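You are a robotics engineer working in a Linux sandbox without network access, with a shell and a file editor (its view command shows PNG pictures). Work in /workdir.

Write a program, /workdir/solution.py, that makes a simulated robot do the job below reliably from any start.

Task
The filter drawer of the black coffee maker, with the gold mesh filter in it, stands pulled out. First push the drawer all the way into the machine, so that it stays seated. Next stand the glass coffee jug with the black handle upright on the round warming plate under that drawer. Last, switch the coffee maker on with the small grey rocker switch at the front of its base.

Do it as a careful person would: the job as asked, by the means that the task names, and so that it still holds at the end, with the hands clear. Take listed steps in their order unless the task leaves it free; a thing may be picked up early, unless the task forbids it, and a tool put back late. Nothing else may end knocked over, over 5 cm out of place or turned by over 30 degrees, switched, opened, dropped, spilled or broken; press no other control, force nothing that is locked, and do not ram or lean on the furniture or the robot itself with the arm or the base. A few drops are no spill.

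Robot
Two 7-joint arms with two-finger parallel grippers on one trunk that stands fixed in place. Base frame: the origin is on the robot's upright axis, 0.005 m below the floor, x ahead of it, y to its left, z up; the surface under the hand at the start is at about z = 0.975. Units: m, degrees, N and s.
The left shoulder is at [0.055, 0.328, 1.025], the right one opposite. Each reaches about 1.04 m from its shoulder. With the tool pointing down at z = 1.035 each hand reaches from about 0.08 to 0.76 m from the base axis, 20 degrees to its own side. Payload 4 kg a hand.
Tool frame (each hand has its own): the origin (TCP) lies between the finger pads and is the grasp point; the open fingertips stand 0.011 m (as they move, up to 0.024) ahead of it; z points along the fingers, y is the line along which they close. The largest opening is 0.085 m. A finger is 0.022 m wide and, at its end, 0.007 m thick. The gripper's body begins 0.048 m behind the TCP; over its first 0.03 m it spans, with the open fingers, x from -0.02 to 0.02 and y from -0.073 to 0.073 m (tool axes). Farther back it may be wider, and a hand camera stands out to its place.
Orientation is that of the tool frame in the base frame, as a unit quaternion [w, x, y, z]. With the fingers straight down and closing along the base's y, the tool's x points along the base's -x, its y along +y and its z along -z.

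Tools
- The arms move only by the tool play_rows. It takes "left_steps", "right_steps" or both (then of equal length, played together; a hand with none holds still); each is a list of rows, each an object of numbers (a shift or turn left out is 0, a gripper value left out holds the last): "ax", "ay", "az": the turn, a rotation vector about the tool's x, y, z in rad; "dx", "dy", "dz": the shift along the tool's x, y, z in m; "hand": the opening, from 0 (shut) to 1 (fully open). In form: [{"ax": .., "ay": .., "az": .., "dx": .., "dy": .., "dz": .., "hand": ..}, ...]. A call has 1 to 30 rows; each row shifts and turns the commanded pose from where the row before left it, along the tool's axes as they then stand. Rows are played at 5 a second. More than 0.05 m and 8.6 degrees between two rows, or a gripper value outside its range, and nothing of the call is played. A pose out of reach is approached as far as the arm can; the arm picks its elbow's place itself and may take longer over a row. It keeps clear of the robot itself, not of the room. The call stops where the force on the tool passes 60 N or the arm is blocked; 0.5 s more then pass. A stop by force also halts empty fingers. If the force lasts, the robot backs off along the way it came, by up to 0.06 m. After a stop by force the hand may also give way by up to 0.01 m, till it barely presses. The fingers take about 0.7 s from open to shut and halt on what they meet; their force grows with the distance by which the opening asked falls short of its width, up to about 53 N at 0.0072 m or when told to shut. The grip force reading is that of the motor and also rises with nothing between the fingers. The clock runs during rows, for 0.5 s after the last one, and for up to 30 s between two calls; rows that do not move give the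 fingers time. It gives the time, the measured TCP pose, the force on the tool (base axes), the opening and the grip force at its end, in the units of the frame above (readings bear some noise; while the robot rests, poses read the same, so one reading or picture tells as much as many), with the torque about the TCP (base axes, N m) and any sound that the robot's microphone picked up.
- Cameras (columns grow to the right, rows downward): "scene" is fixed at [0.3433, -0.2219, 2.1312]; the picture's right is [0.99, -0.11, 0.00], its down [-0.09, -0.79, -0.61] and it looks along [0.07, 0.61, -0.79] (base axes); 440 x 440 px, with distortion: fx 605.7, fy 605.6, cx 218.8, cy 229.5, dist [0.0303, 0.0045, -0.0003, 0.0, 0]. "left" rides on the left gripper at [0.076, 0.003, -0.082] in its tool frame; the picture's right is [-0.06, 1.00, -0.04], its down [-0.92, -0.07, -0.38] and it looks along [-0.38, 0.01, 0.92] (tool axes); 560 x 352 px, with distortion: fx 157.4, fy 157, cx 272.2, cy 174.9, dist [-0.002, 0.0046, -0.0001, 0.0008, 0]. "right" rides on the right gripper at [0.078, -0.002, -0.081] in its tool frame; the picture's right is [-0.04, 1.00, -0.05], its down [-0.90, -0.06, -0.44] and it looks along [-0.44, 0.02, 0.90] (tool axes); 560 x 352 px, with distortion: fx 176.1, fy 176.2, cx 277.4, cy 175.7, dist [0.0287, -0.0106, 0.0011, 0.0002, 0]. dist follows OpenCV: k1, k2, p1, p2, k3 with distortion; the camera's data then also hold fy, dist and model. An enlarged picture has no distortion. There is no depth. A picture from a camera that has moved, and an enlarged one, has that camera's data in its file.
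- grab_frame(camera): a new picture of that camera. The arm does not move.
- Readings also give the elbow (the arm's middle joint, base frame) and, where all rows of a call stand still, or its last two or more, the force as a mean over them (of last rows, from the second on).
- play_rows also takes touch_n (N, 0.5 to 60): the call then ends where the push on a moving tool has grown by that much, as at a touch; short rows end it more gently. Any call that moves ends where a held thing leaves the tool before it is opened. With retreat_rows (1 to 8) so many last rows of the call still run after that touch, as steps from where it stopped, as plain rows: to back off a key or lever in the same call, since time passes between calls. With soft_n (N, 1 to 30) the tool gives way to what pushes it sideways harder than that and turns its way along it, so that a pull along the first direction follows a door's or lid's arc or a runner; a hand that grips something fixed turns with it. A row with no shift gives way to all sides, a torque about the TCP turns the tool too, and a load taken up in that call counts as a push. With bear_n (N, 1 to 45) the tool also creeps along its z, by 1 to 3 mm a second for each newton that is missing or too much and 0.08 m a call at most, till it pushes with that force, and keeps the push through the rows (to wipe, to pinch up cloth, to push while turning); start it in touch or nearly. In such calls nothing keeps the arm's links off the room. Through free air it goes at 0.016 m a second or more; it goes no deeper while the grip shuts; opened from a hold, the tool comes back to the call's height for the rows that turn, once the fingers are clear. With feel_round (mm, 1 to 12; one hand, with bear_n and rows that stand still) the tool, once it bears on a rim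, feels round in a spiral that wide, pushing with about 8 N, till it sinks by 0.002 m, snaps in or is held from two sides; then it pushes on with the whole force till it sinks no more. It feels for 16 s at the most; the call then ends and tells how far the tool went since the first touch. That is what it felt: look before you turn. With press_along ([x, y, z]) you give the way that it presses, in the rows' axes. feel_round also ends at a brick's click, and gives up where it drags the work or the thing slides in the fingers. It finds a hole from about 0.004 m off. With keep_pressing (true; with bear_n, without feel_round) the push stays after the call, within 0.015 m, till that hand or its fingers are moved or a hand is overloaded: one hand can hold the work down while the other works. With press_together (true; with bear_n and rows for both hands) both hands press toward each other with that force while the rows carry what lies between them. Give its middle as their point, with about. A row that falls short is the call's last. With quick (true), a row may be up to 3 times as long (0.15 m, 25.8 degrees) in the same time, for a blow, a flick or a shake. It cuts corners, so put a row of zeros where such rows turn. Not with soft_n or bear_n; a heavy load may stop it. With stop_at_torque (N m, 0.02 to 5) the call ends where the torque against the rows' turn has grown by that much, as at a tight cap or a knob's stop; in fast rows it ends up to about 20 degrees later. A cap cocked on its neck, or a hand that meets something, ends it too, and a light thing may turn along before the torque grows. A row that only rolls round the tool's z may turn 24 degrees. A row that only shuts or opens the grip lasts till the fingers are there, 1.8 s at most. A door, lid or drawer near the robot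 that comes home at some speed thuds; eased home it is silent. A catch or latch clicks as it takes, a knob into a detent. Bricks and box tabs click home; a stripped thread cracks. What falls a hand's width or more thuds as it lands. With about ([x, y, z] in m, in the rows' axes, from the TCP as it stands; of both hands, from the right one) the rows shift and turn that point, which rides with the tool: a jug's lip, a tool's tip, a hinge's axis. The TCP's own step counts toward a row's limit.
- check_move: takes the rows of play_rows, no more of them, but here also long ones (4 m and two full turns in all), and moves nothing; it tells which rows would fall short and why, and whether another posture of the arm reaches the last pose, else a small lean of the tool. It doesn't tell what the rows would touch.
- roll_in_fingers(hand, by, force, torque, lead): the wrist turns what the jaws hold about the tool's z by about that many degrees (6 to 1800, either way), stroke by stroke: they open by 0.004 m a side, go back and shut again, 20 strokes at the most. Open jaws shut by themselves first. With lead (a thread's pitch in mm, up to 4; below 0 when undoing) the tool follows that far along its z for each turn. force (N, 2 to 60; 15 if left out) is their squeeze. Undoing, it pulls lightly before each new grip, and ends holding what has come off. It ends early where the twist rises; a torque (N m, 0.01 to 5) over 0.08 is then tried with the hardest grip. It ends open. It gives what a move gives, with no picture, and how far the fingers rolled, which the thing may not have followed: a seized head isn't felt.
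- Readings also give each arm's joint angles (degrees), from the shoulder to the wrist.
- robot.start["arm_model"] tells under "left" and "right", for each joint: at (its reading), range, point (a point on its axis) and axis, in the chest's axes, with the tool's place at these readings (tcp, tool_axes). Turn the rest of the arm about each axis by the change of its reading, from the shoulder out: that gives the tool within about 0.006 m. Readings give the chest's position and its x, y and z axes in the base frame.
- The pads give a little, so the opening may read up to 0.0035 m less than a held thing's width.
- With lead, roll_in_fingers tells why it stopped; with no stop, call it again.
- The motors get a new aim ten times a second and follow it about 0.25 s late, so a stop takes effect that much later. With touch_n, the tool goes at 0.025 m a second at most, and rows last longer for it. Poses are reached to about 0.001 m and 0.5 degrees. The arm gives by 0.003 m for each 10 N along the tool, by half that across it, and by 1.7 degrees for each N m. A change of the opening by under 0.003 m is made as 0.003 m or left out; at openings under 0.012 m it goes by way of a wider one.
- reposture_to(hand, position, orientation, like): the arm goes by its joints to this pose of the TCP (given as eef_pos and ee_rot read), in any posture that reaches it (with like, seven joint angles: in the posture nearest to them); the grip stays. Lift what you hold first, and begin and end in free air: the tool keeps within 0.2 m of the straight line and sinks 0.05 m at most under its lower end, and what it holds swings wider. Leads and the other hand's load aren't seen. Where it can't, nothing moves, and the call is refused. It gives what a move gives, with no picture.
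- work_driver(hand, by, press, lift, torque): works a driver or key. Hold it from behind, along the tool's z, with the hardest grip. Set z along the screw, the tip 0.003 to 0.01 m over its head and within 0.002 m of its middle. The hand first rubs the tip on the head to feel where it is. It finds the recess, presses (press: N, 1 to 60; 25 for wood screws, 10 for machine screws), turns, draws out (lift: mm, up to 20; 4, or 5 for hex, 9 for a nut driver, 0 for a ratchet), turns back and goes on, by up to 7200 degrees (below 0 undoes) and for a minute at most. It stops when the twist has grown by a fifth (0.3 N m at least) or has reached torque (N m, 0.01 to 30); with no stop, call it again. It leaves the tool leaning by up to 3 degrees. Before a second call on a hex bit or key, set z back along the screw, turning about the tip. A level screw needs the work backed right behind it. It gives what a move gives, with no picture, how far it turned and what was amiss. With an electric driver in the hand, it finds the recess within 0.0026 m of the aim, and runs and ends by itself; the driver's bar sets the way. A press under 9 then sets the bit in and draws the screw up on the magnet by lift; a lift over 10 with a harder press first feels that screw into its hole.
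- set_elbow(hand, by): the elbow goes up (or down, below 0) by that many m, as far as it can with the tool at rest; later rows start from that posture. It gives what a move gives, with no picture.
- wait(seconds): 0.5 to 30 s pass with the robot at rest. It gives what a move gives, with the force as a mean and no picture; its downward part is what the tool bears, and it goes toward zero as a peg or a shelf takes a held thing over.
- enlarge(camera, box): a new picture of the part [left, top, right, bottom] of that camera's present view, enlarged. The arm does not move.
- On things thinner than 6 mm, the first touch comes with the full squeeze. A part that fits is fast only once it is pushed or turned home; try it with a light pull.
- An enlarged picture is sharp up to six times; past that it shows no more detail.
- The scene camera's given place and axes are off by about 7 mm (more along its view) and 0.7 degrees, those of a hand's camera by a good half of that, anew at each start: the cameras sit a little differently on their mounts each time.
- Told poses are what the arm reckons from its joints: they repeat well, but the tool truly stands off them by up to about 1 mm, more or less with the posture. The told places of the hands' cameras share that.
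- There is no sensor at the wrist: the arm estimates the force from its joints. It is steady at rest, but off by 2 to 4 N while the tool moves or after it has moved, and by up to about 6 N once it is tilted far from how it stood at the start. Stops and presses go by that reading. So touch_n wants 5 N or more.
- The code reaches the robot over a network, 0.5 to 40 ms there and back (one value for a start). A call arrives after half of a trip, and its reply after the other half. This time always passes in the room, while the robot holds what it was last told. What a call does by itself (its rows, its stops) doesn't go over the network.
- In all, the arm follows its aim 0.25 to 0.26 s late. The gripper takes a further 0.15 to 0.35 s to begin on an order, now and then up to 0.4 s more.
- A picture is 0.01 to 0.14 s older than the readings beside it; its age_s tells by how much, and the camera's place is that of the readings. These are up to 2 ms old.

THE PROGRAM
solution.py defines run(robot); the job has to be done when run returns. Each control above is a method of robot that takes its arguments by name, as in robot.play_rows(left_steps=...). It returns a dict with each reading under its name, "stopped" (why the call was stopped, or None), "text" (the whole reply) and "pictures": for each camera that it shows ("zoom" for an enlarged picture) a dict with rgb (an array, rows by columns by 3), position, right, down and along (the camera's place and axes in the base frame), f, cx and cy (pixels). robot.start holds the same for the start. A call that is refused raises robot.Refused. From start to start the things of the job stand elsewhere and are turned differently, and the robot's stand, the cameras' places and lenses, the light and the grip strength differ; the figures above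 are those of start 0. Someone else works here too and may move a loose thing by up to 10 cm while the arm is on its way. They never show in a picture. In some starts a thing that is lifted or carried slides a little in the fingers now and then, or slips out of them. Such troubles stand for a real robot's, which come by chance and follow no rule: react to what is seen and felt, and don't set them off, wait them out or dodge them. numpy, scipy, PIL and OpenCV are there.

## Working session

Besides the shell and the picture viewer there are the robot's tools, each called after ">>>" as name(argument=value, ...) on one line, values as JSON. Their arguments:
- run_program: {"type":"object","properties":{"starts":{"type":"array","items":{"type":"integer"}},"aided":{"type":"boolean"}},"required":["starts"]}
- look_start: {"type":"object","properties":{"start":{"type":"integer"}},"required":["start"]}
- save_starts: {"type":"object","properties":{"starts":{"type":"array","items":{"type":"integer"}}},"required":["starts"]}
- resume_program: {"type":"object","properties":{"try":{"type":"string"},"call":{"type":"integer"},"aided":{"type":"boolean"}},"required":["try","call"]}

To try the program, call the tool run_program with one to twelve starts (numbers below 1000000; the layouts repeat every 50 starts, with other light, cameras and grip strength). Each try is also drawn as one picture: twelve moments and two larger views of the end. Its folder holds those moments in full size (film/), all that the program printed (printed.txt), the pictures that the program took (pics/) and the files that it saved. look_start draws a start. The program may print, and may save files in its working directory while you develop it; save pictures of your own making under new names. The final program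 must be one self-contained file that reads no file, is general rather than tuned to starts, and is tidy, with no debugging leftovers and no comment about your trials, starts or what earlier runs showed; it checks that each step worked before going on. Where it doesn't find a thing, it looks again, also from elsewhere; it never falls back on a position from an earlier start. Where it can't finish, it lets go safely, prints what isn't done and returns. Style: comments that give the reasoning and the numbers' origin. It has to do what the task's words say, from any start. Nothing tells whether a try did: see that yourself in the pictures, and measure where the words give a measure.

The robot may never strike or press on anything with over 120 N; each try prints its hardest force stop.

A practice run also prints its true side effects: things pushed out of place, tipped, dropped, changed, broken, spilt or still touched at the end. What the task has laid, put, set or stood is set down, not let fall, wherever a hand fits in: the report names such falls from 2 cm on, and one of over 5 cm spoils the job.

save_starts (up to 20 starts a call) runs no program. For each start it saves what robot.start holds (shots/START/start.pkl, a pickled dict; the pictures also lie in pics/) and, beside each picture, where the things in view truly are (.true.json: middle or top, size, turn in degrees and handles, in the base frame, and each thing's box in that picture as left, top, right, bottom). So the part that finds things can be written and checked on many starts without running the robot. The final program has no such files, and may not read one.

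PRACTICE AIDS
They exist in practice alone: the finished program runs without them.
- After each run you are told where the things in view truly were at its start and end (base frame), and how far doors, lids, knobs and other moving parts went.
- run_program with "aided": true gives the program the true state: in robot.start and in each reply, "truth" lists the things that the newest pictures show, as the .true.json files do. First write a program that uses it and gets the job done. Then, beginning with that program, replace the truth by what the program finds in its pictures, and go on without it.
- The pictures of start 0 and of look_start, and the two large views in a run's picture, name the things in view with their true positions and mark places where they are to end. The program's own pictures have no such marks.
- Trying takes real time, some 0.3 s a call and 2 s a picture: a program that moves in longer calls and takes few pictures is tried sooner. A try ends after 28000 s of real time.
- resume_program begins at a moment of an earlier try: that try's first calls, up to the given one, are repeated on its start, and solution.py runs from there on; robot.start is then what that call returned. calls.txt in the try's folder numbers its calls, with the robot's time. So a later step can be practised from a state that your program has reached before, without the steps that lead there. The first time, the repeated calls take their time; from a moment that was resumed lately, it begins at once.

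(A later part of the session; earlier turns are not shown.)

```bash
cd /workdir && cat src/p4_job.py
```

```text
class Mishap(Exception):
    """A try at moving the jug went wrong in a way that can be made good."""


def grasp_at(hand, thickness=None, cost=0.0):
    """A way to hold the jug: the hand's pose in the jug's frame, and the reverse."""
    return SimpleNamespace(hand=hand, jug=inverse(hand), thickness=thickness, cost=cost)


def placing_grasps(scale):
    """On the handle's bend, which can't pivot between the pads as a straight bar can.

    Steeper than 45 degrees the hand would not pass under the drawer's handle.
    """
    return [grasp_at(tool_pose(scale * np.array((0.105, 0.0, 0.125)), 180, pitch),
                     2 * HANDLE_RADIUS * scale, 0.02 * (45 - pitch))
            for pitch in (45, 39, 30, 20)]


def turning_grasps(scale):
    """From above: on the handle's top bar or, where the hand has no room there, on the rim."""
    bar = [grasp_at(tool_pose(scale * np.array((0.084, 0.0, 0.14)), yaw, pitch),
                    2 * HANDLE_RADIUS * scale, 0.02 * (90 - pitch))
           for yaw in (0, 180) for pitch in (90, 70, 55)]
    rim = [grasp_at(tool_pose(point, 30 * i + side, pitch), 0.007 * scale, 3 + 0.05 * (90 - pitch))
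           for i, point in enumerate(scale * ring(RIM_RADIUS, JUG_HEIGHT + 0.002, 12)) if i
           for side in (-90, 90) for pitch in (90, 65, 45)]
    return bar + rim + placing_grasps(scale)


def squeezes(scale):
    """Ways to span the base's front edge, one fingertip on the base and one on the rocker."""
    found, spot = [], scale * np.array(ROCKER_SPOT)
    rolls = np.outer((-1, 1), range(50, 131, 10)).ravel()
    for yaw, pitch, roll in itertools.product(range(-8, 41, 8), (41, 47, 53, 59, 64), rolls):
        turn = Rotation.from_euler('ZYZ', (yaw, 90 + pitch, roll), degrees=True)
        across, closing, _ = turn.as_matrix().T
        closing = closing * np.sign(closing[2])         # from the lower finger to the upper
        leading = 0.011 * across * np.sign(across[0])   # the corner that meets the rocker
        hanging = -0.011 * across * np.sign(across[2])  # the corner that meets the base
        opening = (scale * BASE[1][2] - (spot - leading + hanging)[2]) / closing[2]
        upper_tip = spot - leading + opening * closing
        inset = (upper_tip + hanging)[0] - scale * BASE[0][0]  # of the foothold from the edge
        if 0.002 < inset < 0.019 * scale and closing[0] > 0.6:
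            found.append(SimpleNamespace(
                pose=pose_of(upper_tip, turn), closing=closing, opening=opening,
                cost=2 * closing[1] ** 2 + 1000 * max(0.006 - inset, 0.0)))
    return found


class Job:
    OPENING = 0.05  # leaves 18 mm on each side of the handle
    LIFT = 0.012    # how high the jug's foot is carried over what it crosses
    # Headings of the jug's handle, where 180 is straight out: before the base, and on the
    # plate with their costs. Around 195 the handle hangs over the hand's way to the switch.
    ENTRIES = (180, 195, 210, 225)
    HEADINGS = {172: 0.3, 180: 0.3, 187: 1.0, 195: 4.0, 203: 1.0, 210: 0.0}

    def __init__(self, robot):
        self.arm, self.idle_arm = Arm(robot, 'left'), Arm(robot, 'right')
        self.scene = Scene()
        self.hold = None  # the hand's pose in the frame of the jug that it holds
        self.dead_ends = []  # poses of the jug from which there was no way onto the plate
        self.trail = []   # the poses that the held jug has been carried through
        self.squeezed = 0.0  # how far the fingers were last told to close on the rocker

    # ---- getting about and looking

    def routes(self):
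        return Routes(self.arm, self.idle_arm, self.scene)

    def travel(self, *poses, **options):
        if not self.arm.move(*poses, **options):
            raise Mishap(self.arm.reply['stopped'])

    def go(self, plan):
        """Go along the way that plan() gives, to the end of its approach; None if there is none.

        Where the arm does not take the posture that was foreseen, the plan is made anew.
        """
        for _ in range(6):
            way, first = plan(), 1
            if way is None:
                break
            if way.swing:
                index, joints = way.swing
                self.travel(*way.poses[1:index])
                first = index + 1
                if not (self.arm.reposture(way.poses[index], joints)
                        and self.arm.reaches(way.poses[first:])):
                    continue
            index, joints = way.arrival
            self.travel(*way.poses[first:index])
            if index is None or not self.arm.strayed(joints):
                return way
        return None

    def view(self, target, distance, yaw, dip):
        """Bring the camera as near to that view of the target as there is room for."""
        def viewpoint(way):
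            far, aside, steeper = way.change
            heading = self.scene.yaw + yaw + aside
            eye = backed(tool_pose(target, heading, dip + steeper), distance + far)[:3]
            # 17 degrees above the tool's axis is the middle of what the fingers leave in view.
            pose = tool_pose(eye, heading, dip + steeper + 17)
            return np.r_[place(pose, -self.arm.camera), pose[3:]]

        changes = list(itertools.product((0.0, 0.05), (0, -15, 15, -30, 30), (0, -12, 12, -24)))
        def plan():
            routes = self.routes().branch('change', changes, lambda c: np.abs(c) @ (20, 0.04, 0.08))
            return routes.approach(viewpoint, self.arm.opening).best()

        self.go(plan)
        self.arm.grip(FULL_OPENING)  # shut fingers would hide the middle of the view

    def press(self, direction, depth, force):
        """Push on by millimetres till the push has grown by that force, or to that depth."""
        before = self.arm.read('contact_force')
        for _ in range(round(depth / 0.001)):
            going = self.arm.nudge(0.001 * np.asarray(direction))
            if not going or (before - self.arm.read('contact_force')) @ direction > force:
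                return True
        return False

    def bear_down(self, free, force, floor):
        """Raise or lower the hand, not under the floor, till it bears down with that force.

        `free` is the force as it was read in free air.
        """
        for _ in range(20):
            missing = force - (self.arm.read('contact_force') - free)[2]
            # Reaching out like this the arm gives by 0.6 mm or more for each newton.
            sink = min(np.clip(4e-4 * missing, -0.005, 0.005), self.arm.pose[2] - floor)
            if abs(sink) < 0.001 or not self.arm.nudge((0, 0, -sink)):
                break

    def survey(self, outward, pitch):
        """Look for the machine from above the shoulder, where nothing unseen can be in the way."""
        side = 1 if self.arm.side == 'left' else -1

        def lookout(way):  # the wrist is 0.31 m behind the TCP
            return backed(tool_pose(way.wrist * (1, side, 1), outward * side, pitch), -0.31)

        def plan():
            # Straight up first: the fingers may begin beside the jug or in its mouth.
            routes = self.routes().extend(lambda way: raised(way.poses[0], 1.22), FULL_OPENING)
            wrists = corners(((0.08, 0.25, 1.56), (0.13, 0.2, 1.62)))
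            routes = routes.branch('wrist', wrists, lambda wrist: 20 * np.abs(wrist - wrists[0]).sum())
            swung = routes.swing(lookout, FULL_OPENING)
            routes.extend(lookout, FULL_OPENING).ways += swung.ways
            return routes.best()

        if self.go(plan) is None:
            return False
        self.scene.see_pads(self.arm)
        return self.scene.find_machine(self.arm)

    def find_machine(self):
        for outward, pitch, _ in itertools.product((10, -25), (41, 52), 'lr'):
            if self.survey(outward, pitch):
                break
            self.arm, self.idle_arm = self.idle_arm, self.arm
        else:
            raise GiveUp('the coffee maker was not found')
        plate = self.scene.machine[:3]
        if np.linalg.norm(self.idle_arm.points[1] - plate) < np.linalg.norm(self.arm.points[1] - plate):
            self.arm, self.idle_arm = self.idle_arm, self.arm
            self.survey(0, 41)

    def inspect(self, see, what, *views):
        """Look from one view after the other; where all fail, first find the machine afresh."""
        for _ in range(2):
            for target, distance, yaw, dip in views:
                self.view(self.scene.point(*target), distance, yaw, dip)
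                if see(self.arm):
                    return
            self.find_machine()
        raise GiveUp(f'{what} could not be made out')

    # ---- the drawer

    def drawer_is_shut(self):
        self.inspect(self.scene.see_machine, 'the drawer', *(
            ((-0.1, -0.02, 0.15), 0.4, yaw, dip) for yaw, dip in ((25, 28), (38, 38), (12, 20))))
        return self.scene.drawer < 0.004  # what sight may be off

    def pushing_pose(self, way, opening):
        """The shut fingertips on the front of the drawer when it is that far open.

        The fingers pass 4 mm over the drawer's handle, so they can't slip when they bear down.
        """
        scene = self.scene
        yaw, pitch = np.radians((way.yaw, way.pitch))
        (front, _, _), (bar_x, _, bar_z) = DRAWER_FRONT[0], np.mean(PULL, 0)
        # A little to the right, toward the middle of the machine's footprint.
        bar = scene.point(bar_x - opening, -0.012, bar_z)
        # 0.011 and 0.007 are a finger's half width and thickness, 0.0055 is the bar's radius.
        over_bar = bar + (0, 0, (0.011 + 0.0055 * scene.scale) / np.cos(pitch) + 0.004)
        ahead = (scene.scale * (front - bar_x) - 0.007 * np.sin(yaw)) / np.cos(yaw)
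        reach = (ahead - 0.011 * np.sin(pitch)) / np.cos(pitch)
        return backed(tool_pose(over_bar, scene.yaw + way.yaw, way.pitch), tip_reach(0.0) - reach)

    def plan_pushing(self):
        opening = self.scene.drawer
        routes = self.routes().branch('yaw', (0, 10, 20, 30), lambda yaw: 0.03 * yaw)
        routes = routes.branch('pitch', (45, 38, 30, 20), lambda pitch: 0.03 * abs(38 - pitch))
        routes = routes.approach(lambda way: backed(self.pushing_pose(way, opening), 0.06), 0.0)
        routes.extend(lambda way: self.pushing_pose(way, opening), 0.0, touching=True)
        routes.obstacles = self.scene.obstacles(0.0)
        return routes.extend(lambda way: self.pushing_pose(way, 0.0), 0.0, touching=True).best()

    def push_drawer(self):
        """Push the drawer home, bearing down on its handle so that the light machine stays put."""
        arm, scene = self.arm, self.scene
        arm.grip(0.0)
        way = self.go(self.plan_pushing)
        if way is None:
            raise GiveUp('the hand has no way to the drawer')
        scene.see_base(arm, 0.004)
        self.travel(backed(self.pushing_pose(way, scene.drawer), 0.01), touch_n=10)
        free, floor = arm.read('contact_force'), self.pushing_pose(way, 0.0)[2] - 0.018
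        self.travel(self.pushing_pose(way, scene.drawer), speed=0.02)
        pushes = [0.0]
        # In three stretches, as the seat moves if the machine slides; the last aims 4 mm past it.
        for rest in (0.06, 0.015, -0.004):
            seat, running = self.pushing_pose(way, 0.0), np.median(pushes[-5:])
            limit = 40 if rest > 0 else running + 8
            while (left := (seat - arm.pose)[:3] @ scene.inward) > rest and pushes[-1] < limit:
                # A push 0.28 m up tips the machine back, bearing down before its feet tips it
                # forward, and its own weight holds 0.5 N m. Its feet hold 3 N and a fifth of a load.
                balance = (0.28 * pushes[-1] + 0.5) / (0.02 + left)
                self.bear_down(free, np.clip(min(balance, 5 * (pushes[-1] - 3)), 0, 35), floor)
                self.travel(shifted(arm.pose, 0.004 * scene.inward))
                pushes.append((free - arm.read('contact_force')) @ scene.inward)
            scene.estimate.assume('drawer', max(left, 0.0) / scene.scale, 0.004)
            scene.see_base(arm, 0.004)
        self.bear_down(free, 0, floor)
        arm.move(backed(shifted(arm.pose, (0, 0, 0.015)), 0.06), speed=0.05)

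    # ---- the jug

    def jug_is_on_plate(self):
        scene = self.scene
        if not (scene.jug_known and scene.jug_in_place(self.arm) or scene.find_jug(self.arm)):
            self.inspect(scene.find_jug, 'an upright jug', *(
                ((x, -0.02, 0.08), 0.32, yaw, dip)
                for x, yaw, dip in ((-0.28, 10, 68), (-0.12, 20, 45), (-0.38, 30, 70), (-0.25, 45, 55))))
        x, y, z = scene.local(scene.jug[:3])
        return np.hypot(x, y) < 0.012 and z > PLATE_Z / 2

    def routes_to_jug(self, grasps):
        """Ways to take the jug with one of those grasps and to lift it."""
        def taking(way):
            return compose(way.jug, way.grasp.hand)

        routes = self.routes().branch('jug', [self.scene.jug])
        routes = routes.branch('grasp', grasps, lambda grasp: grasp.cost)
        routes = routes.approach(lambda way: backed(taking(way), 0.06), self.OPENING)
        routes.extend(taking, self.OPENING, touching=True).keep(200)
        return self.carried(routes, lambda way: shifted(way.jug, (0, 0, self.LIFT)))

    def carried(self, routes, jug):
        return routes.extend(lambda way: compose(jug(way), way.grasp.hand), self.OPENING, carrying=True)

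    def lifted_jug(self, spot, heading):
        return np.r_[self.scene.point(*spot) + (0, 0, self.LIFT), self.scene.yaw + heading, 0, 0]

    def placing_stations(self, way):
        """The jug's poses on its way in: low before the base, raised there, and over the plate."""
        x, y, z = self.scene.local(way.jug[:3])
        # At -0.18 the belly is still 2 cm before the base.
        return [self.lifted_jug((max(x, -0.22), np.clip(y, -0.05, 0.01), z), way.entry),
                self.lifted_jug((max(x, -0.18), 0, PLATE_Z), way.entry),
                self.lifted_jug((0, 0, PLATE_Z), way.heading)]

    def plan_placing(self):
        routes = self.routes_to_jug(placing_grasps(self.scene.scale)).branch('entry', self.ENTRIES)
        routes = routes.branch('heading', self.HEADINGS, self.HEADINGS.get)
        for i in range(3):
            self.carried(routes, lambda way: self.placing_stations(way)[i])
        return routes.best()

    def staging_poses(self):
        """Lifted poses from which the jug could be put in, and what that would cost.

        They are found backward: by taking the jug off the plate in thought.
        """
        routes = self.routes().branch('heading', self.HEADINGS, self.HEADINGS.get)
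        routes = routes.branch('grasp', placing_grasps(self.scene.scale), lambda grasp: grasp.cost)
        routes = routes.swing(
            lambda way: compose(self.lifted_jug((0, 0, PLATE_Z), way.heading), way.grasp.hand),
            self.OPENING, imagined=True).keep(40).branch('entry', self.ENTRIES)
        self.carried(routes, lambda way: self.lifted_jug((-0.18, 0, PLATE_Z), way.entry)).keep(60)
        routes = routes.branch('spot', list(itertools.product(
            (-0.18, -0.22, -0.27, -0.33), (-0.05, -0.02, 0.01), (0.0,))))
        for way in routes.ways:
            way.jug = shifted(self.lifted_jug(way.spot, way.entry), (0, 0, -self.LIFT))
        self.carried(routes, lambda way: self.placing_stations(way)[0])
        self.carried(routes, lambda way: shifted(way.jug, (0, 0, self.LIFT)))
        routes.extend(lambda way: backed(way.poses[-1], 0.07), self.OPENING, carrying=True)
        best = {}
        for way in routes.keep(None).ways:
            if all(extent(difference(way.jug, jug), 0.015, 10) > 1 for jug in self.dead_ends):
                best.setdefault(way.entry, way)
        return {tuple(shifted(way.jug, (0, 0, self.LIFT))): way.cost for way in best.values()}

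    def turning_stations(self, way):
        """The jug's poses: where it has room to turn, half turned, turned, and over its goal."""
        pivot = self.lifted_jug(way.pivot, 0)[:3]
        spin, spot = way.turn
        return [np.r_[position, way.jug[3] + part * spin, 0, 0] for position, part in
                ((pivot, 0.0), (pivot, 0.5), (pivot, 1.0), (pivot if spot is None else spot, 1.0))]

    def plan_turning(self):
        """Stand the jug where it can be put in from; failing that, turn it part of the way."""
        jug, stagings = self.scene.jug, self.staging_poses()
        routes = self.routes_to_jug(turning_grasps(self.scene.scale)).branch('turn', [(0.0, None)])
        routes = routes.branch('pivot', ((-0.27, -0.05, 0), (-0.27, 0, 0), (-0.35, -0.03, 0), (-0.2, -0.03, 0)))
        self.carried(routes, lambda way: self.turning_stations(way)[0]).keep(300)
        for rest in (0, 50, 110):
            turns = {}
            for staging, cost in stagings.items():
                short = wrap(staging[3] - jug[3])
                for whole in (short, short - np.copysign(360, short)):
                    if abs(whole) >= 1.3 * rest:
                        spin = whole - np.copysign(rest, whole)
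                        turns.setdefault((spin, None if rest else staging[:3]), 2 * cost)
            turned = routes.branch('turn', turns, turns.get)
            for i in (1, 2, 3):
                self.carried(turned, lambda way: self.turning_stations(way)[i])
            way = turned.extend(lambda way: backed(way.poses[-1], 0.05), self.OPENING, carrying=True).best()
            if way is not None:
                return way
        return None

    def take_jug(self, way):
        scene, arm = self.scene, self.arm
        if not scene.jug_in_place(arm):
            raise Mishap('the jug has been moved')
        self.trail = [scene.jug]
        self.travel(compose(scene.jug, way.grasp.hand), touch_n=10)
        arm.grip(0.0)
        if abs(arm.opening - way.grasp.thickness) > 0.004:
            raise Mishap('the fingers missed the jug')
        self.hold = way.grasp.hand
        self.carry(shifted(scene.jug, (0, 0, self.LIFT)))
        self.check_hold()

    def carry(self, jug, **options):
        self.travel(compose(jug, self.hold), speed=0.08, **options)
        self.trail.append(jug)

    def check_hold(self):
        """See how the jug has slid in the fingers; the next move makes up for it."""
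        if self.arm.opening < 0.003:
            raise Mishap('the jug slipped out of the fingers')
        seen = self.scene.see_held_jug(self.arm, self.hold)
        self.hold = compose(inverse(self.scene.jug), self.arm.pose)
        return seen

    def set_down(self):
        scene = self.scene
        if self.arm.nudge((0, 0, 0.005 - self.LIFT), speed=0.01, touch_n=7):
            self.press((0, 0, -1), 0.025, 3.5)
        jug = compose(self.arm.pose, inverse(self.hold))
        x, y, _ = scene.local(jug[:3])
        scene.expect_jug(np.r_[scene.point(x, y, PLATE_Z if x > BASE[0][0] else 0), jug[3], 0, 0])

    def release(self):
        self.arm.grip(self.OPENING)
        self.hold, self.trail = None, []
        self.arm.move(backed(self.arm.pose, 0.06), speed=0.08)

    def place_jug(self, way):
        self.take_jug(way)
        before, level, over = self.placing_stations(way)
        self.carry(before)
        self.carry(level, touch_n=8)
        if not self.check_hold():
            raise Mishap('the jug has slid far in the fingers')
        self.carry(level, touch_n=8)
        if np.linalg.norm((self.hold - way.grasp.hand)[:3]) > 0.005:
            routes = self.routes().branch('grasp', [grasp_at(self.hold)])
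            if not self.carried(routes, lambda way: over).ways:
                raise Mishap('the jug has slid so far that the hand would meet the drawer')
        self.carry(over, touch_n=8)
        # Under the drawer there is no room to lift a jug that has slid; it is only centred.
        self.check_hold()
        self.carry(np.r_[over[:2], min(over[2], self.scene.jug[2]), over[3:]], touch_n=8)

    def turn_jug(self, way):
        self.take_jug(way)
        for station in self.turning_stations(way):
            self.carry(station)
        self.check_hold()
        self.carry(station)

    def let_go(self):
        """End a hold safely: the jug goes back the way it came and is set down."""
        if self.hold is not None and self.arm.opening > 0.003:
            self.arm.move(*(compose(jug, self.hold) for jug in self.trail[:0:-1]), speed=0.08)
            self.set_down()
        if self.trail:
            self.release()

    def move_jug(self):
        """Put the jug on the plate or, if its handle is out of reach for that, turn it first."""
        self.arm.grip(self.OPENING)
        way = self.go(self.plan_placing)
        if way is not None:
            self.place_jug(way)
        else:
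            self.dead_ends.append(self.scene.jug)
            way = self.go(self.plan_turning)
            if way is None:
                raise GiveUp('the hand has no way to take the jug')
            self.turn_jug(way)
        self.set_down()
        self.release()

    # ---- the switch

    def machine_is_on(self):
        scene = self.scene
        self.inspect(lambda arm: scene.see_base(arm) and scene.see_rocker(arm), 'the switch', *(
            ((-0.09, -0.01, 0.04), 0.25, yaw, dip) for yaw, dip in ((20, 38), (38, 34), (5, 30))))
        return self.squeezed > 0 and scene.rocker > ROCKER_ON

    def squeezing_pose(self, way, wider, height=0.0):
        """The upper fingertip that high over its foothold, the lower one that far off the rocker."""
        squeeze = way.squeeze
        opening = squeeze.opening + wider
        pose = shifted(squeeze.pose, (0, 0, height) - squeeze.closing * opening / 2)
        return compose(self.scene.machine, backed(pose, tip_reach(opening)))

    def plan_switching(self):
        routes = self.routes().branch('squeeze', squeezes(self.scene.scale), lambda option: option.cost)
        routes = routes.approach(lambda way: backed(self.squeezing_pose(way, 0.008, 0.005), 0.07), 0.04)
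        return routes.extend(lambda way: self.squeezing_pose(way, 0.008), 0.04, touching=True).best()

    def squeeze_rocker(self):
        """Press the rocker by closing the fingers, while the upper one pins the machine down.

        A stiff rocker feels just like one at its stop, and closing on against the stop would
        drag the upper fingertip off the base. So each try goes only one stroke deeper.
        """
        arm, scene = self.arm, self.scene
        arm.grip(0.04)
        way = self.go(self.plan_switching)
        if way is None:
            raise GiveUp('the hand has no way to the switch')
        contact, closing = way.squeeze.opening, rotation(scene.machine).apply(way.squeeze.closing)
        arm.grip(contact + 0.008)
        scene.see_base(arm, 0.002)
        for _ in range(2):  # the second move makes up for what the first fell short
            self.travel(self.squeezing_pose(way, 0.008, 0.005), touch_n=10)
        free, floor = arm.read('contact_force'), arm.pose[2] - 0.014
        for depth in itertools.count(-0.005, STROKE):
            self.bear_down(free, np.clip(arm.read('grip_force'), 13, 19), floor)
            before = arm.opening
            # The robot stops the call where a pinched thing gives way. The rocker's throw takes
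            # about 5 mm of closing; asking for as much again gives some 20 N.
            thrown = not arm.grip(max(contact - depth, 0.0)) or arm.opening < contact - 0.0045
            if depth > self.squeezed and (thrown or depth > 0.009):
                break
            # The hand follows the closing, and rocks about the upper fingertip, which so stays put.
            pose = shifted(arm.pose, closing * (before - arm.opening) / 2)
            fingers = rotation(pose).apply((0, 0, 1))
            rock = 1.5 * (arm.read('grip_force') > 12) * np.cross(fingers, closing)
            lever = closing * arm.opening / 2 + fingers * tip_reach(arm.opening)
            arm.move(changed(pose, np.r_[np.cross(lever, np.radians(rock)), rock]))
        self.squeezed = depth
        # The fingers draw off lengthwise: if they opened or rose, they would wipe the rocker back.
        arm.move(backed(arm.pose, 0.008), speed=0.005)
        if arm.read('grip_force') > 8:
            arm.grip(arm.opening)
        for distance in (0.01, 0.05):
            arm.move(backed(arm.pose, distance))

    # ---- the whole

    def achieve(self, is_done, attempt, tries):
        """Try till the look shows that it is done."""
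        while True:
            try:
                if is_done():
                    return
                if tries > 0:
                    attempt()
            except Mishap as mishap:
                print(f'Trying again: {mishap}')
                self.let_go()
            tries -= 1
            if tries < 0:
                raise GiveUp('every try failed')


def run(robot):
    job = Job(robot)
    drawer = 'shut the filter drawer', job.drawer_is_shut, job.push_drawer, 3
    jug = 'stand the jug on the warming plate', job.jug_is_on_plate, job.move_jug, 12
    switch = 'switch the coffee maker on', job.machine_is_on, job.squeeze_rocker, 5
    # The first two steps are looked at again in the end, which also takes the hand well away.
    steps = [drawer, jug, switch, drawer, jug]
    try:
        job.find_machine()
        while steps:
            job.achieve(*steps[0][1:])
            del steps[0]
    except (GiveUp, Mishap, robot.Refused) as reason:
        job.let_go()
        print(f'Not done: {"; ".join(step[0] for step in steps[:-2] or steps[:1])} ({reason}).')
```

```bash
cd /workdir && cat src/p0_head.py src/p1_geom.py src/p2_arm.py
```

```text
"""Shut the coffee maker's filter drawer, stand the jug on the plate, switch on.

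One hand does the whole job. Its camera finds the machine and the jug by
fitting simple solid models to their outlines (Scene), every move is first
played through on a model of the arm (Routes), and every step is checked by
sight before the next one begins (Job).

A pose is [x, y, z, yaw, bank, tilt] in m and degrees: turns about z, then the
new x, then the new y. The things' shapes were measured in rectified close-up
pictures. They are given at nominal size; the actual scale is fitted.
"""
import copy
import itertools
from types import SimpleNamespace

import cv2
import numpy as np
from scipy.linalg import null_space
from scipy.ndimage import grey_dilation, map_coordinates, uniform_filter1d
from scipy.spatial import ConvexHull
from scipy.spatial.distance import cdist
from scipy.spatial.transform import Rotation

# The machine's frame: origin on the counter under the middle of the warming
# plate, x into the machine, y to the left. Boxes are (low corner, high corner).
BASE = ((-0.0875, -0.159, 0.001), (0.15, 0.0815, 0.0405))
COLUMN = ((0.086, -0.159, 0.035), (0.15, 0.082, 0.34))
TANK = ((-0.0676, -0.155, 0.041), (0.0724, -0.0906, 0.244))
HOUSING = ((-0.073, -0.083, 0.23), (0.14, 0.082, 0.334))    # round the drawer
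SHOULDER = ((-0.074, -0.159, 0.279), (0.14, -0.07, 0.334))  # over the tank
LID = ((-0.0785, -0.159, 0.326), (0.15, 0.0815, 0.3595))
DRAWER_FRONT = ((-0.082, -0.0695, 0.2296), (-0.073, 0.0695, 0.3216))
TRAY = ((-0.076, -0.066, 0.229), (0.06, 0.066, 0.27))
PULL = ((-0.113, -0.034, 0.2725), (-0.102, 0.034, 0.2835))  # the drawer's bar handle
PLATE_Z = 0.043
DRAWER_TRAVEL = 0.133
COUNTER_HEIGHT = 0.975  # grows and shrinks with the whole workplace
ROCKER_PIVOT = (-0.094, 0.0, 0.022)
ROCKER_THROW = 12  # degrees to either side; with its top pressed in, it is on
ROCKER_ON = ROCKER_THROW - 1.5  # less what sight may be off
ROCKER_SPOT = (-0.1013, 0.0, 0.026)  # where it is pressed: 6 mm under its top edge

# The kitchen corner round the machine, as zones to keep out of.
CABINET = ((-0.105, -2.0, 0.40), (1.0, 1.0, 2.0))
KITCHEN = (
    ((-2.0, 0.12, -1.0), (1.0, 1.0, 2.0)),       # side wall
    ((-0.445, -2.0, -1.0), (1.0, 1.0, 0.0)),     # counter
    CABINET,
    ((-0.15, -2.0, 0.40), (1.0, -0.2, 2.0)),     # its handles
    ((-0.42, -2.0, 0.0), (1.0, -0.16, 0.06)),    # drying mat and baking sheets
    ((-0.37, -0.45, 0.0), (-0.09, -0.18, 0.17)),  # pot lid on them
    ((-0.03, -2.0, 0.0), (1.0, -0.16, 0.40)),    # ornaments at the back
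    ((-0.26, -2.0, 0.0), (1.0, -0.66, 0.28)),    # glasses and dish rack
)
# Until the machine is found (base frame): all beside the robot's shoulders, and all
# that may stand on a counter at about z = 0.975.
UNSEEN = (((-1.0, 0.47, 0.0), (2.0, 2.0, 3.0)), ((-1.0, -2.0, 0.0), (2.0, -0.47, 3.0)),
          ((0.2, -2.0, 0.0), (2.0, 2.0, 1.15)))
# Where the jug may stand, and how high it reaches, as long as it isn't found.
JUG_ZONE = ((-0.52, -0.25, 0.0), (0.08, 0.12, 0.15))

# The jug's frame: origin in the middle of its foot, x toward the handle.
JUG_HEIGHT = 0.149
RIM_RADIUS = 0.0485  # to the middle of its wall, which is 0.0075 thick
BELLY = ((0.053, 0.0), (0.06, 0.01), (0.067, 0.025), (0.0667, 0.065), (0.0594, 0.095), (0.051, 0.127))
COLLAR = ((0.0528, 0.1245), (0.0521, JUG_HEIGHT))
HANDLE = ((0.05, 0.0, 0.138), (0.092, 0.0, 0.133), (0.1035, 0.0, 0.123), (0.1043, 0.0, 0.0445))
HANDLE_RADIUS = 0.007

FULL_OPENING = 0.085
STROKE = 0.003  # the least step that the fingers make


class GiveUp(Exception):
    """The job can't go on; the text says why."""


def wrap(degrees):
    return (np.asarray(degrees) + 180.0) % 360.0 - 180.0


def unit(vectors):
    return vectors / np.linalg.norm(vectors, axis=-1, keepdims=True)


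def rotation(pose):
    return Rotation.from_euler('ZXY', np.asarray(pose, float)[..., 3:], degrees=True)


def pose_of(position, turn):
    return np.concatenate([position, turn.as_euler('ZXY', degrees=True)], -1)


def tool_pose(position, yaw, pitch):
    """The fingers point to `yaw` and `pitch` below the level, the camera under them."""
    return np.r_[position, yaw, 0.0, 90.0 + pitch]


def place(frame, points):
    """Points that are given in the frame of a pose, seen from outside it."""
    return np.asarray(points) @ rotation(frame).as_matrix().T + frame[:3]


def compose(frame, pose):
    return pose_of(place(frame, pose[:3]), rotation(frame) * rotation(pose))


def inverse(pose):
    back = rotation(pose).inv()
    return pose_of(-back.apply(pose[:3]), back)


def shifted(pose, shift):
    return np.r_[pose[:3] + shift, pose[3:]]


def raised(pose, height, slant=0.0):
    """The tool at least that high; with a slant it also draws back as it rises."""
    fingers = rotation(pose).apply((0.0, 0.0, slant))
    return shifted(pose, max(height - pose[2], 0.0) * np.r_[-fingers[:2], 1.0])


def backed(pose, distance):
    """The tool drawn back along its fingers."""
    return np.r_[place(pose, (0.0, 0.0, -distance)), pose[3:]]


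def difference(goal, start):
    """The change from pose to pose: the shift, and the turn as a rotation vector."""
    turn = (rotation(goal) * rotation(start).inv()).as_rotvec(degrees=True)
    return np.concatenate([goal[..., :3] - start[..., :3], turn], -1)


def changed(pose, change):
    turn = Rotation.from_rotvec(change[..., 3:], degrees=True)
    return pose_of(pose[..., :3] + change[..., :3], turn * rotation(pose))


def extent(change, metres, degrees):
    """How many steps of that length and turn a change of pose is worth."""
    return np.maximum(np.linalg.norm(change[..., :3], axis=-1) / metres,
                      np.linalg.norm(change[..., 3:], axis=-1) / degrees)


def with_radii(centres, radii):
    """Balls: (x, y, z, radius)."""
    return np.concatenate([centres, np.broadcast_to(radii, centres.shape[:-1])[..., None]], -1)


def beads(start, end, radius, count):
    return with_radii(np.linspace(start, end, count), radius)


def ring(radius, height, count):
    angles = np.linspace(0.0, 2.0 * np.pi, count, endpoint=False)
    return np.c_[radius * np.cos(angles), radius * np.sin(angles), np.full(count, height)]


def box_gaps(balls, boxes):
    """The distance of each ball from each box; below 0 where they overlap."""
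    beyond = [np.maximum(boxes[:, 0, i] - balls[..., i, None], balls[..., i, None] - boxes[:, 1, i])
              for i in range(3)]
    outside = np.sqrt(sum(np.maximum(b, 0.0) ** 2 for b in beyond))
    return outside + np.minimum(np.maximum.reduce(beyond), 0.0) - balls[..., 3:]


def ball_gaps(balls, others):
    apart = cdist(balls[..., :3].reshape(-1, 3), others[:, :3])
    return apart.reshape(*balls.shape[:-1], -1) - balls[..., 3:] - others[:, 3]


def tip_reach(opening):
    """How far the fingertips stand ahead of the TCP: they swing on 57.5 mm links."""
    return np.sqrt(0.0575 ** 2 - (opening / 2 - 0.0057) ** 2) - 0.033


def hand_balls(opening):
    """The hand as balls in the tool frame: those of the fingertips, and the rest."""
    tip, tips = tip_reach(opening), []
    rest = [beads((0, 0, -0.088), (0, 0, -0.15), 0.04, 3),                     # body
            beads((0, 0, -0.19), (0, 0, -0.27), 0.05, 3),                      # wrist
            beads((0.055, 0, -0.11), (0.082, 0, -0.102), 0.028, 2),            # camera
            beads((0.06, -0.025, -0.155), (0.06, 0.025, -0.155), 0.028, 2),    # wrist module
            beads((-0.036, 0, -0.095), (-0.036, 0, -0.11), 0.025, 2)]          # plug
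    for side in (-1, 1):
        pad, knuckle = side * (opening / 2 + 0.004), side * (opening / 2 + 0.012)
        tips += [beads((x, pad, tip - 0.004), (x, pad, tip - 0.028), 0.006, 3)
                 for x in (-0.006, 0.006)]
        rest.append(beads((0, knuckle, tip - 0.054), (0, side * 0.05, -0.078), 0.021, 3))
    return np.concatenate(tips), np.concatenate(rest)


def jug_balls(scale):
    """The jug as balls in its own frame; the foot, which touches down, is left out."""
    return scale * np.r_[with_radii(ring(0.032, 0.045, 8), 0.036),
                         with_radii(ring(0.03, 0.09, 6), 0.032),
                         with_radii(ring(0.045, 0.141, 16), 0.009),
                         beads(HANDLE[0], HANDLE[1], 0.008, 4),
                         beads(HANDLE[2], HANDLE[3], 0.008, 7)]


class Arm:
    """One arm: its readings, its moves and a model of its joints."""

    def __init__(self, robot, side):
        self.robot, self.side, self.reply = robot, side, robot.start
        model, chest = robot.start['arm_model'][side], np.array(robot.start['chest position'])
        self.rest, self.limits = np.radians(model['at']), np.radians(model['range']).T
        self.points, self.axes = np.array(model['point']) + chest, unit(np.array(model['axis']))
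        self.tcp, self.tool_axes = np.array(model['tcp']) + chest, np.array(model['tool_axes']).T
        self.lens = robot.start['pictures'][side]
        self.camera = place(inverse(self.pose), self.lens['position'])
        self.camera_axes = rotation(self.pose).inv().apply(
            [self.lens[name] for name in ('right', 'down', 'along')])
        self.refused = np.zeros((0, 7))  # postures that the robot would not swing into

    def read(self, name):
        return np.array(self.reply[f'{self.side}_{name}'], float)

    @property
    def pose(self):
        return pose_of(self.read('eef_pos'), Rotation.from_quat(np.roll(self.read('ee_rot'), -1)))

    @property
    def joints(self):
        return np.radians(self.read('joint angles'))

    @property
    def opening(self):
        return float(self.read('gripper_width'))

    def rows(self, poses, metres, degrees):
        """Rows, none longer than that, that lead from here through the poses."""
        track = [self.pose]
        for goal in poses:
            start = track[-1]
            change = difference(goal, start)
            count = int(np.ceil(extent(change, metres, degrees) - 1e-6))
            track += [changed(start, change * (i + 1) / count) for i in range(count)]
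        rows = []
        for start, goal in zip(track, track[1:]):
            step = compose(inverse(start), goal)
            values = np.r_[step[:3], rotation(step).as_rotvec()].tolist()
            rows.append(dict(zip(('dx', 'dy', 'dz', 'ax', 'ay', 'az'), values)))
        return rows

    def play(self, rows, **options):
        """Play the rows, 30 to a call; False if something stopped them."""
        for first in range(0, len(rows), 30):
            steps = {f'{self.side}_steps': rows[first:first + 30]}
            self.reply = self.robot.play_rows(**steps, **options)
            if self.reply['stopped']:
                return False
        return True

    def move(self, *poses, speed=0.15, **options):
        """Go through the poses; a row lasts 0.2 s and may turn by 8.6 degrees."""
        return self.play(self.rows(poses, 0.2 * speed, 7.5), **options)

    def reposture(self, pose, joints):
        try:
            self.reply = self.robot.reposture_to(
                hand=self.side, position=pose[:3].tolist(), like=np.degrees(joints).tolist(),
                orientation=np.roll(rotation(pose).as_quat(), 1).tolist())
            if not self.reply['stopped']:
                return True
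        except self.robot.Refused:
            pass
        self.refused = np.r_[self.refused, [joints]]
        return False

    def nudge(self, shift, **options):
        return self.move(shifted(self.pose, shift), **options)

    def grip(self, opening):
        """Drive the fingers to that opening; the still rows cover their lag."""
        return self.play([{'hand': opening / FULL_OPENING}] * 3)

    def reaches(self, poses):
        """Ask the robot itself, which also knows where its own body is."""
        rows = self.rows(poses, 0.3, 60.0)[:30]
        return not rows or 'fall short' not in self.robot.check_move(
            **{f'{self.side}_steps': rows})['text']

    def forward(self, joints):
        """For each row of joint angles: the TCP, the tool's axes, the joints' points and axes."""
        turn, shift = np.tile(np.eye(3), (len(joints), 1, 1)), np.zeros((len(joints), 3))
        points, axes = [], []
        for point, axis, angles in zip(self.points, self.axes, (joints - self.rest).T):
            points.append(turn @ point + shift)
            axes.append(turn @ axis)
            turn = turn @ Rotation.from_rotvec(np.outer(angles, axis)).as_matrix()
            shift = points[-1] - turn @ point
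        return turn @ self.tcp + shift, turn @ self.tool_axes, np.stack(points, 1), np.stack(axes, 1)

    def strayed(self, joints):
        """Whether the elbow is 2 cm or more from where those joint angles would put it."""
        elbows = self.forward(np.array([joints, self.joints]))[2][:, 3]
        return np.linalg.norm(elbows[1] - elbows[0]) > 0.02

    def follow(self, joints, poses, limited=True):
        """Follow a small step as the robot does, with the least motion of the joints.

        Gives the new joint angles, and whether each pose was reached.
        """
        wanted, limits = rotation(poses).as_matrix(), self.limits if limited else (-9.0, 9.0)
        for _ in range(4):
            tcp, turn, points, axes = self.forward(joints)
            error = np.c_[poses[:, :3] - tcp, 0.5 * np.cross(turn, wanted, axis=1).sum(2)]
            effect = np.concatenate([np.cross(axes, tcp[:, None] - points), axes], 2)
            for _ in range(2):  # the second time without the joints that are at a stop
                square = effect.transpose(0, 2, 1) @ effect + 2e-4 * np.eye(6)
                change = (effect @ np.linalg.solve(square, error[..., None]))[..., 0]
                moved = np.clip(joints + np.clip(change, -0.4, 0.4), *limits)
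                effect[moved == joints] = 0.0
            joints = moved
        return joints, np.linalg.norm(error * (1, 1, 1, 0.2, 0.2, 0.2), axis=1) < 0.002

    def solve(self, joints, poses):
        """Postures for these poses near the given ones, and whether each is a real one."""
        _, turn, _, axes = self.forward(joints)
        twist = (rotation(poses) * Rotation.from_matrix(turn).inv()).as_rotvec()
        joints = joints + np.outer((twist * axes[:, 6]).sum(1), np.eye(7)[6])  # the last joint first
        for _ in range(5):
            joints, reached = self.follow(joints, poses, limited=False)
        joints = np.radians(wrap(np.degrees(joints)))
        inside = (joints > self.limits[0] + 0.05) & (joints < self.limits[1] - 0.05)
        return joints, reached & inside.all(1)

    def balls(self, joints, riders):
        """For each row of joint angles: the balls that ride on the tool, then the links.

        The robot picks the elbow's place itself, so the links swell by up to 4 cm toward it.
        """
        tcp, turn, points, _ = self.forward(joints)
        shoulder, elbow, wrist = points[:, 1], points[:, 3], points[:, 5]
        centres = np.concatenate([riders[:, :3] @ turn.transpose(0, 2, 1) + tcp[:, None],
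                                  np.linspace(wrist, elbow, 6, axis=1),
                                  np.linspace(elbow, shoulder, 6, axis=1)[:, 1:4]], 1)
        radii = np.r_[riders[:, 3], 0.075, 0.065, 0.07, 0.075, 0.085, 0.11, 0.09, 0.08, 0.07]
        return np.dstack([centres, np.broadcast_to(radii, centres.shape[:2])])


class Routes:
    """Ways for the hand, played through on the model leg by leg.

    A way is a namespace of the choices that make it up, its poses, its cost and
    the joint angles at its end. Ways that leave the arm's reach or come too
    near to anything drop out.
    """
    LEAST_GAP = 0.003  # about what sight and the arm may be off together
    EASY_GAP = 0.025   # anything nearer than this makes a way cost more
    # Postures to search from: the forearm ahead, the upper arm leaning to either side or not.
    SEEDS = [np.radians((turn, lean, turn, 85, -lean * turn / 90, 90, 0))
             for turn, leans in ((-90, (12, 24, 36)), (90, (12, 24, 36)), (0, (20,)))
             for lean in np.r_[leans, np.negative(leans)]]

    def __init__(self, arm, idle_arm, scene):
        self.arm, self.scene, self.obstacles = arm, scene, scene.obstacles(scene.drawer)
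        self.idle = idle_arm.balls(idle_arm.joints[None], hand_balls(FULL_OPENING)[1])[0]
        self.ways = [SimpleNamespace(poses=[arm.pose], joints=arm.joints, cost=0.0,
                                     swing=None, arrival=(None, None))]

    def keep(self, count):
        self.ways = sorted(self.ways, key=lambda way: way.cost)[:count]
        return self

    def branch(self, name, options, cost=lambda option: 0.0):
        """New routes in which every way is split into one for each option."""
        routes = copy.copy(self)
        routes.ways = [SimpleNamespace(**{**vars(way), name: option, 'cost': way.cost + cost(option)})
                       for way in self.ways for option in options]
        return routes

    def gaps(self, balls, with_jug):
        others = np.r_[self.idle, self.scene.jug_obstacle()] if with_jug else self.idle
        gaps = [box_gaps(with_radii(place(inverse(frame), balls[..., :3]), balls[..., 3]), boxes)
                for frame, boxes in self.obstacles]
        return np.concatenate([*gaps, ball_gaps(balls, others)], -1)

    def gauge(self, balls_now, with_jug):
        """A measure of the least gap round each set of balls. What is near now may stay as near."""
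        allowance = np.maximum(0.0, 2 * self.LEAST_GAP - self.gaps(balls_now, with_jug))
        return lambda balls: (self.gaps(balls, with_jug) + allowance).min((1, 2))

    def arm_gauge(self, opening, with_tips=True, with_jug=True):
        hand, hand_now = (np.concatenate(hand_balls(width)[0 if with_tips else 1:])
                          for width in (opening, self.arm.opening))
        gauge = self.gauge(self.arm.balls(self.arm.joints[None], hand_now), with_jug)
        return lambda joints: gauge(self.arm.balls(joints, hand))

    def add_leg(self, goals, joints, steps, advance):
        """Step all ways to their goals. advance(which ways, how far along) gives their gaps."""
        gap, effort = np.full(len(goals), self.EASY_GAP), np.zeros(len(goals))
        for step in range(1, int(steps.max()) + 1):
            going = np.flatnonzero((steps >= step) & (gap >= self.LEAST_GAP))
            if len(going):
                gap[going] = np.minimum(gap[going], advance(going, step / steps[going, None]))
                # Near a joint's stop or with the wrist straight the arm is hard to foresee.
                at_stop = np.abs(joints[going, None] - self.arm.limits).min((1, 2)) < 0.05
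                effort[going] += 1 + 10 * (at_stop | (np.abs(joints[going, 5]) < 0.35))
        costs = 0.03 * effort + 2.0 * (1.0 - gap / self.EASY_GAP) ** 2
        for way, goal, end, cost in zip(self.ways, goals, joints, costs):
            way.poses, way.joints, way.cost = way.poses + [goal], end, way.cost + cost
        self.ways = list(itertools.compress(self.ways, gap >= self.LEAST_GAP))
        return self

    def extend(self, goal, opening, touching=False, carrying=False):
        """Add a straight leg to the pose goal(way).

        While touching, the fingertips may meet things; while carrying, the jug
        rides along as way.grasp holds it.
        """
        if not self.ways:
            return self
        goals = np.array([goal(way) for way in self.ways])
        start = np.array([way.poses[-1] for way in self.ways])
        joints = np.array([way.joints for way in self.ways])
        change = difference(goals, start)
        arm_gap = self.arm_gauge(opening, not (touching or carrying), not carrying)
        if carrying:
            jug, jug_gap = jug_balls(self.scene.scale), self.gauge(self.scene.jug_obstacle(), False)
            load = np.array([place(way.grasp.jug, jug[:, :3]) for way in self.ways])

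        def advance(going, part):
            poses = changed(start[going], part * change[going])
            joints[going], reached = self.arm.follow(joints[going], poses)
            bent = np.abs(joints[going, 5]) > 0.12  # a straight wrist may whirl round
            gap = np.where(reached & bent, arm_gap(joints[going]), 0.0)
            if carrying:
                centres = load[going] @ rotation(poses).inv().as_matrix() + poses[:, None, :3]
                gap = np.minimum(gap, jug_gap(with_radii(centres, jug[:, 3])))
            return gap

        return self.add_leg(goals, joints, np.ceil(extent(change, 0.025, 8.0) - 1e-6), advance)

    def swing(self, goal, opening, imagined=False):
        """Add a leg to goal(way) that goes by the joints, into any posture there.

        An imagined one only tells which postures there are.
        """
        routes = self.branch('seed', self.SEEDS)
        if routes.ways:
            ends, real = self.arm.solve(np.array([way.seed for way in routes.ways]),
                                        np.array([goal(way) for way in routes.ways]))
            real &= (cdist(ends, self.arm.refused) > 0.4).all(1)
            routes.ways, ends = list(itertools.compress(routes.ways, real)), ends[real]
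        if not routes.ways:
            return routes
        start = ends if imagined else np.array([way.joints for way in routes.ways])
        for way, end in zip(routes.ways, ends):
            way.swing = len(way.poses), end
            way.cost += 0.0 if imagined else end[1] ** 2  # an upright upper arm has the most room
        arm_gap, change = self.arm_gauge(opening), ends - start
        return routes.add_leg([goal(way) for way in routes.ways], ends,
                              np.ceil(np.abs(change).max(1) / np.radians(12)),
                              lambda going, part: arm_gap(start[going] + part * change[going]))

    def approach(self, goal, opening):
        """Lead from here to goal(way): straight, over the top, or by way of a place above
        the counter that has room to swing the elbow and to wind the wrist afresh.
        """
        scene, here = self.scene, self.arm.pose
        level = scene.point(0, 0, JUG_HEIGHT)[2] + 0.08

        # The hand rises and sinks not at all, plumb, or slanting along its fingers.
        rises = ((0.0, 0.0), (level, 0.0), (level, 1.0))
        routes = self.branch('rise', rises).extend(lambda way: raised(here, *way.rise), opening)
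        for x, y in ((-0.3, -0.06), (-0.42, -0.17)):
            hub = np.r_[scene.point(x, y, 0)[:2], level]
            leads = copy.copy(self).keep(1).branch('rise', rises)
            leads.extend(lambda way: raised(here, *way.rise), opening)
            leads = leads.branch('hub', [tool_pose(hub, here[3] + turn, pitch)
                                         for turn in (-40, 0, 40) for pitch in (90, 70)])
            for lead in leads.extend(lambda way: way.hub, opening).keep(1).ways:
                swung = self.branch('poses', [lead.poses], lambda poses: lead.cost + 0.5)
                swung = swung.branch('joints', [lead.joints])
                swung = swung.swing(lambda way: tool_pose(hub, goal(way)[3], 90), opening)
                routes.ways += swung.branch('rise', rises[1:]).ways
        routes.extend(lambda way: raised(goal(way), *way.rise), opening).extend(goal, opening)
        for way in routes.ways:
            way.arrival = len(way.poses), way.joints
        return routes

    def best(self):
        """The cheapest way whose beginning the robot agrees to, or None."""
        for way in self.keep(25).ways:
            if self.arm.reaches(way.poses[1:way.swing[0] if way.swing else None]):
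                return way
        return None
```

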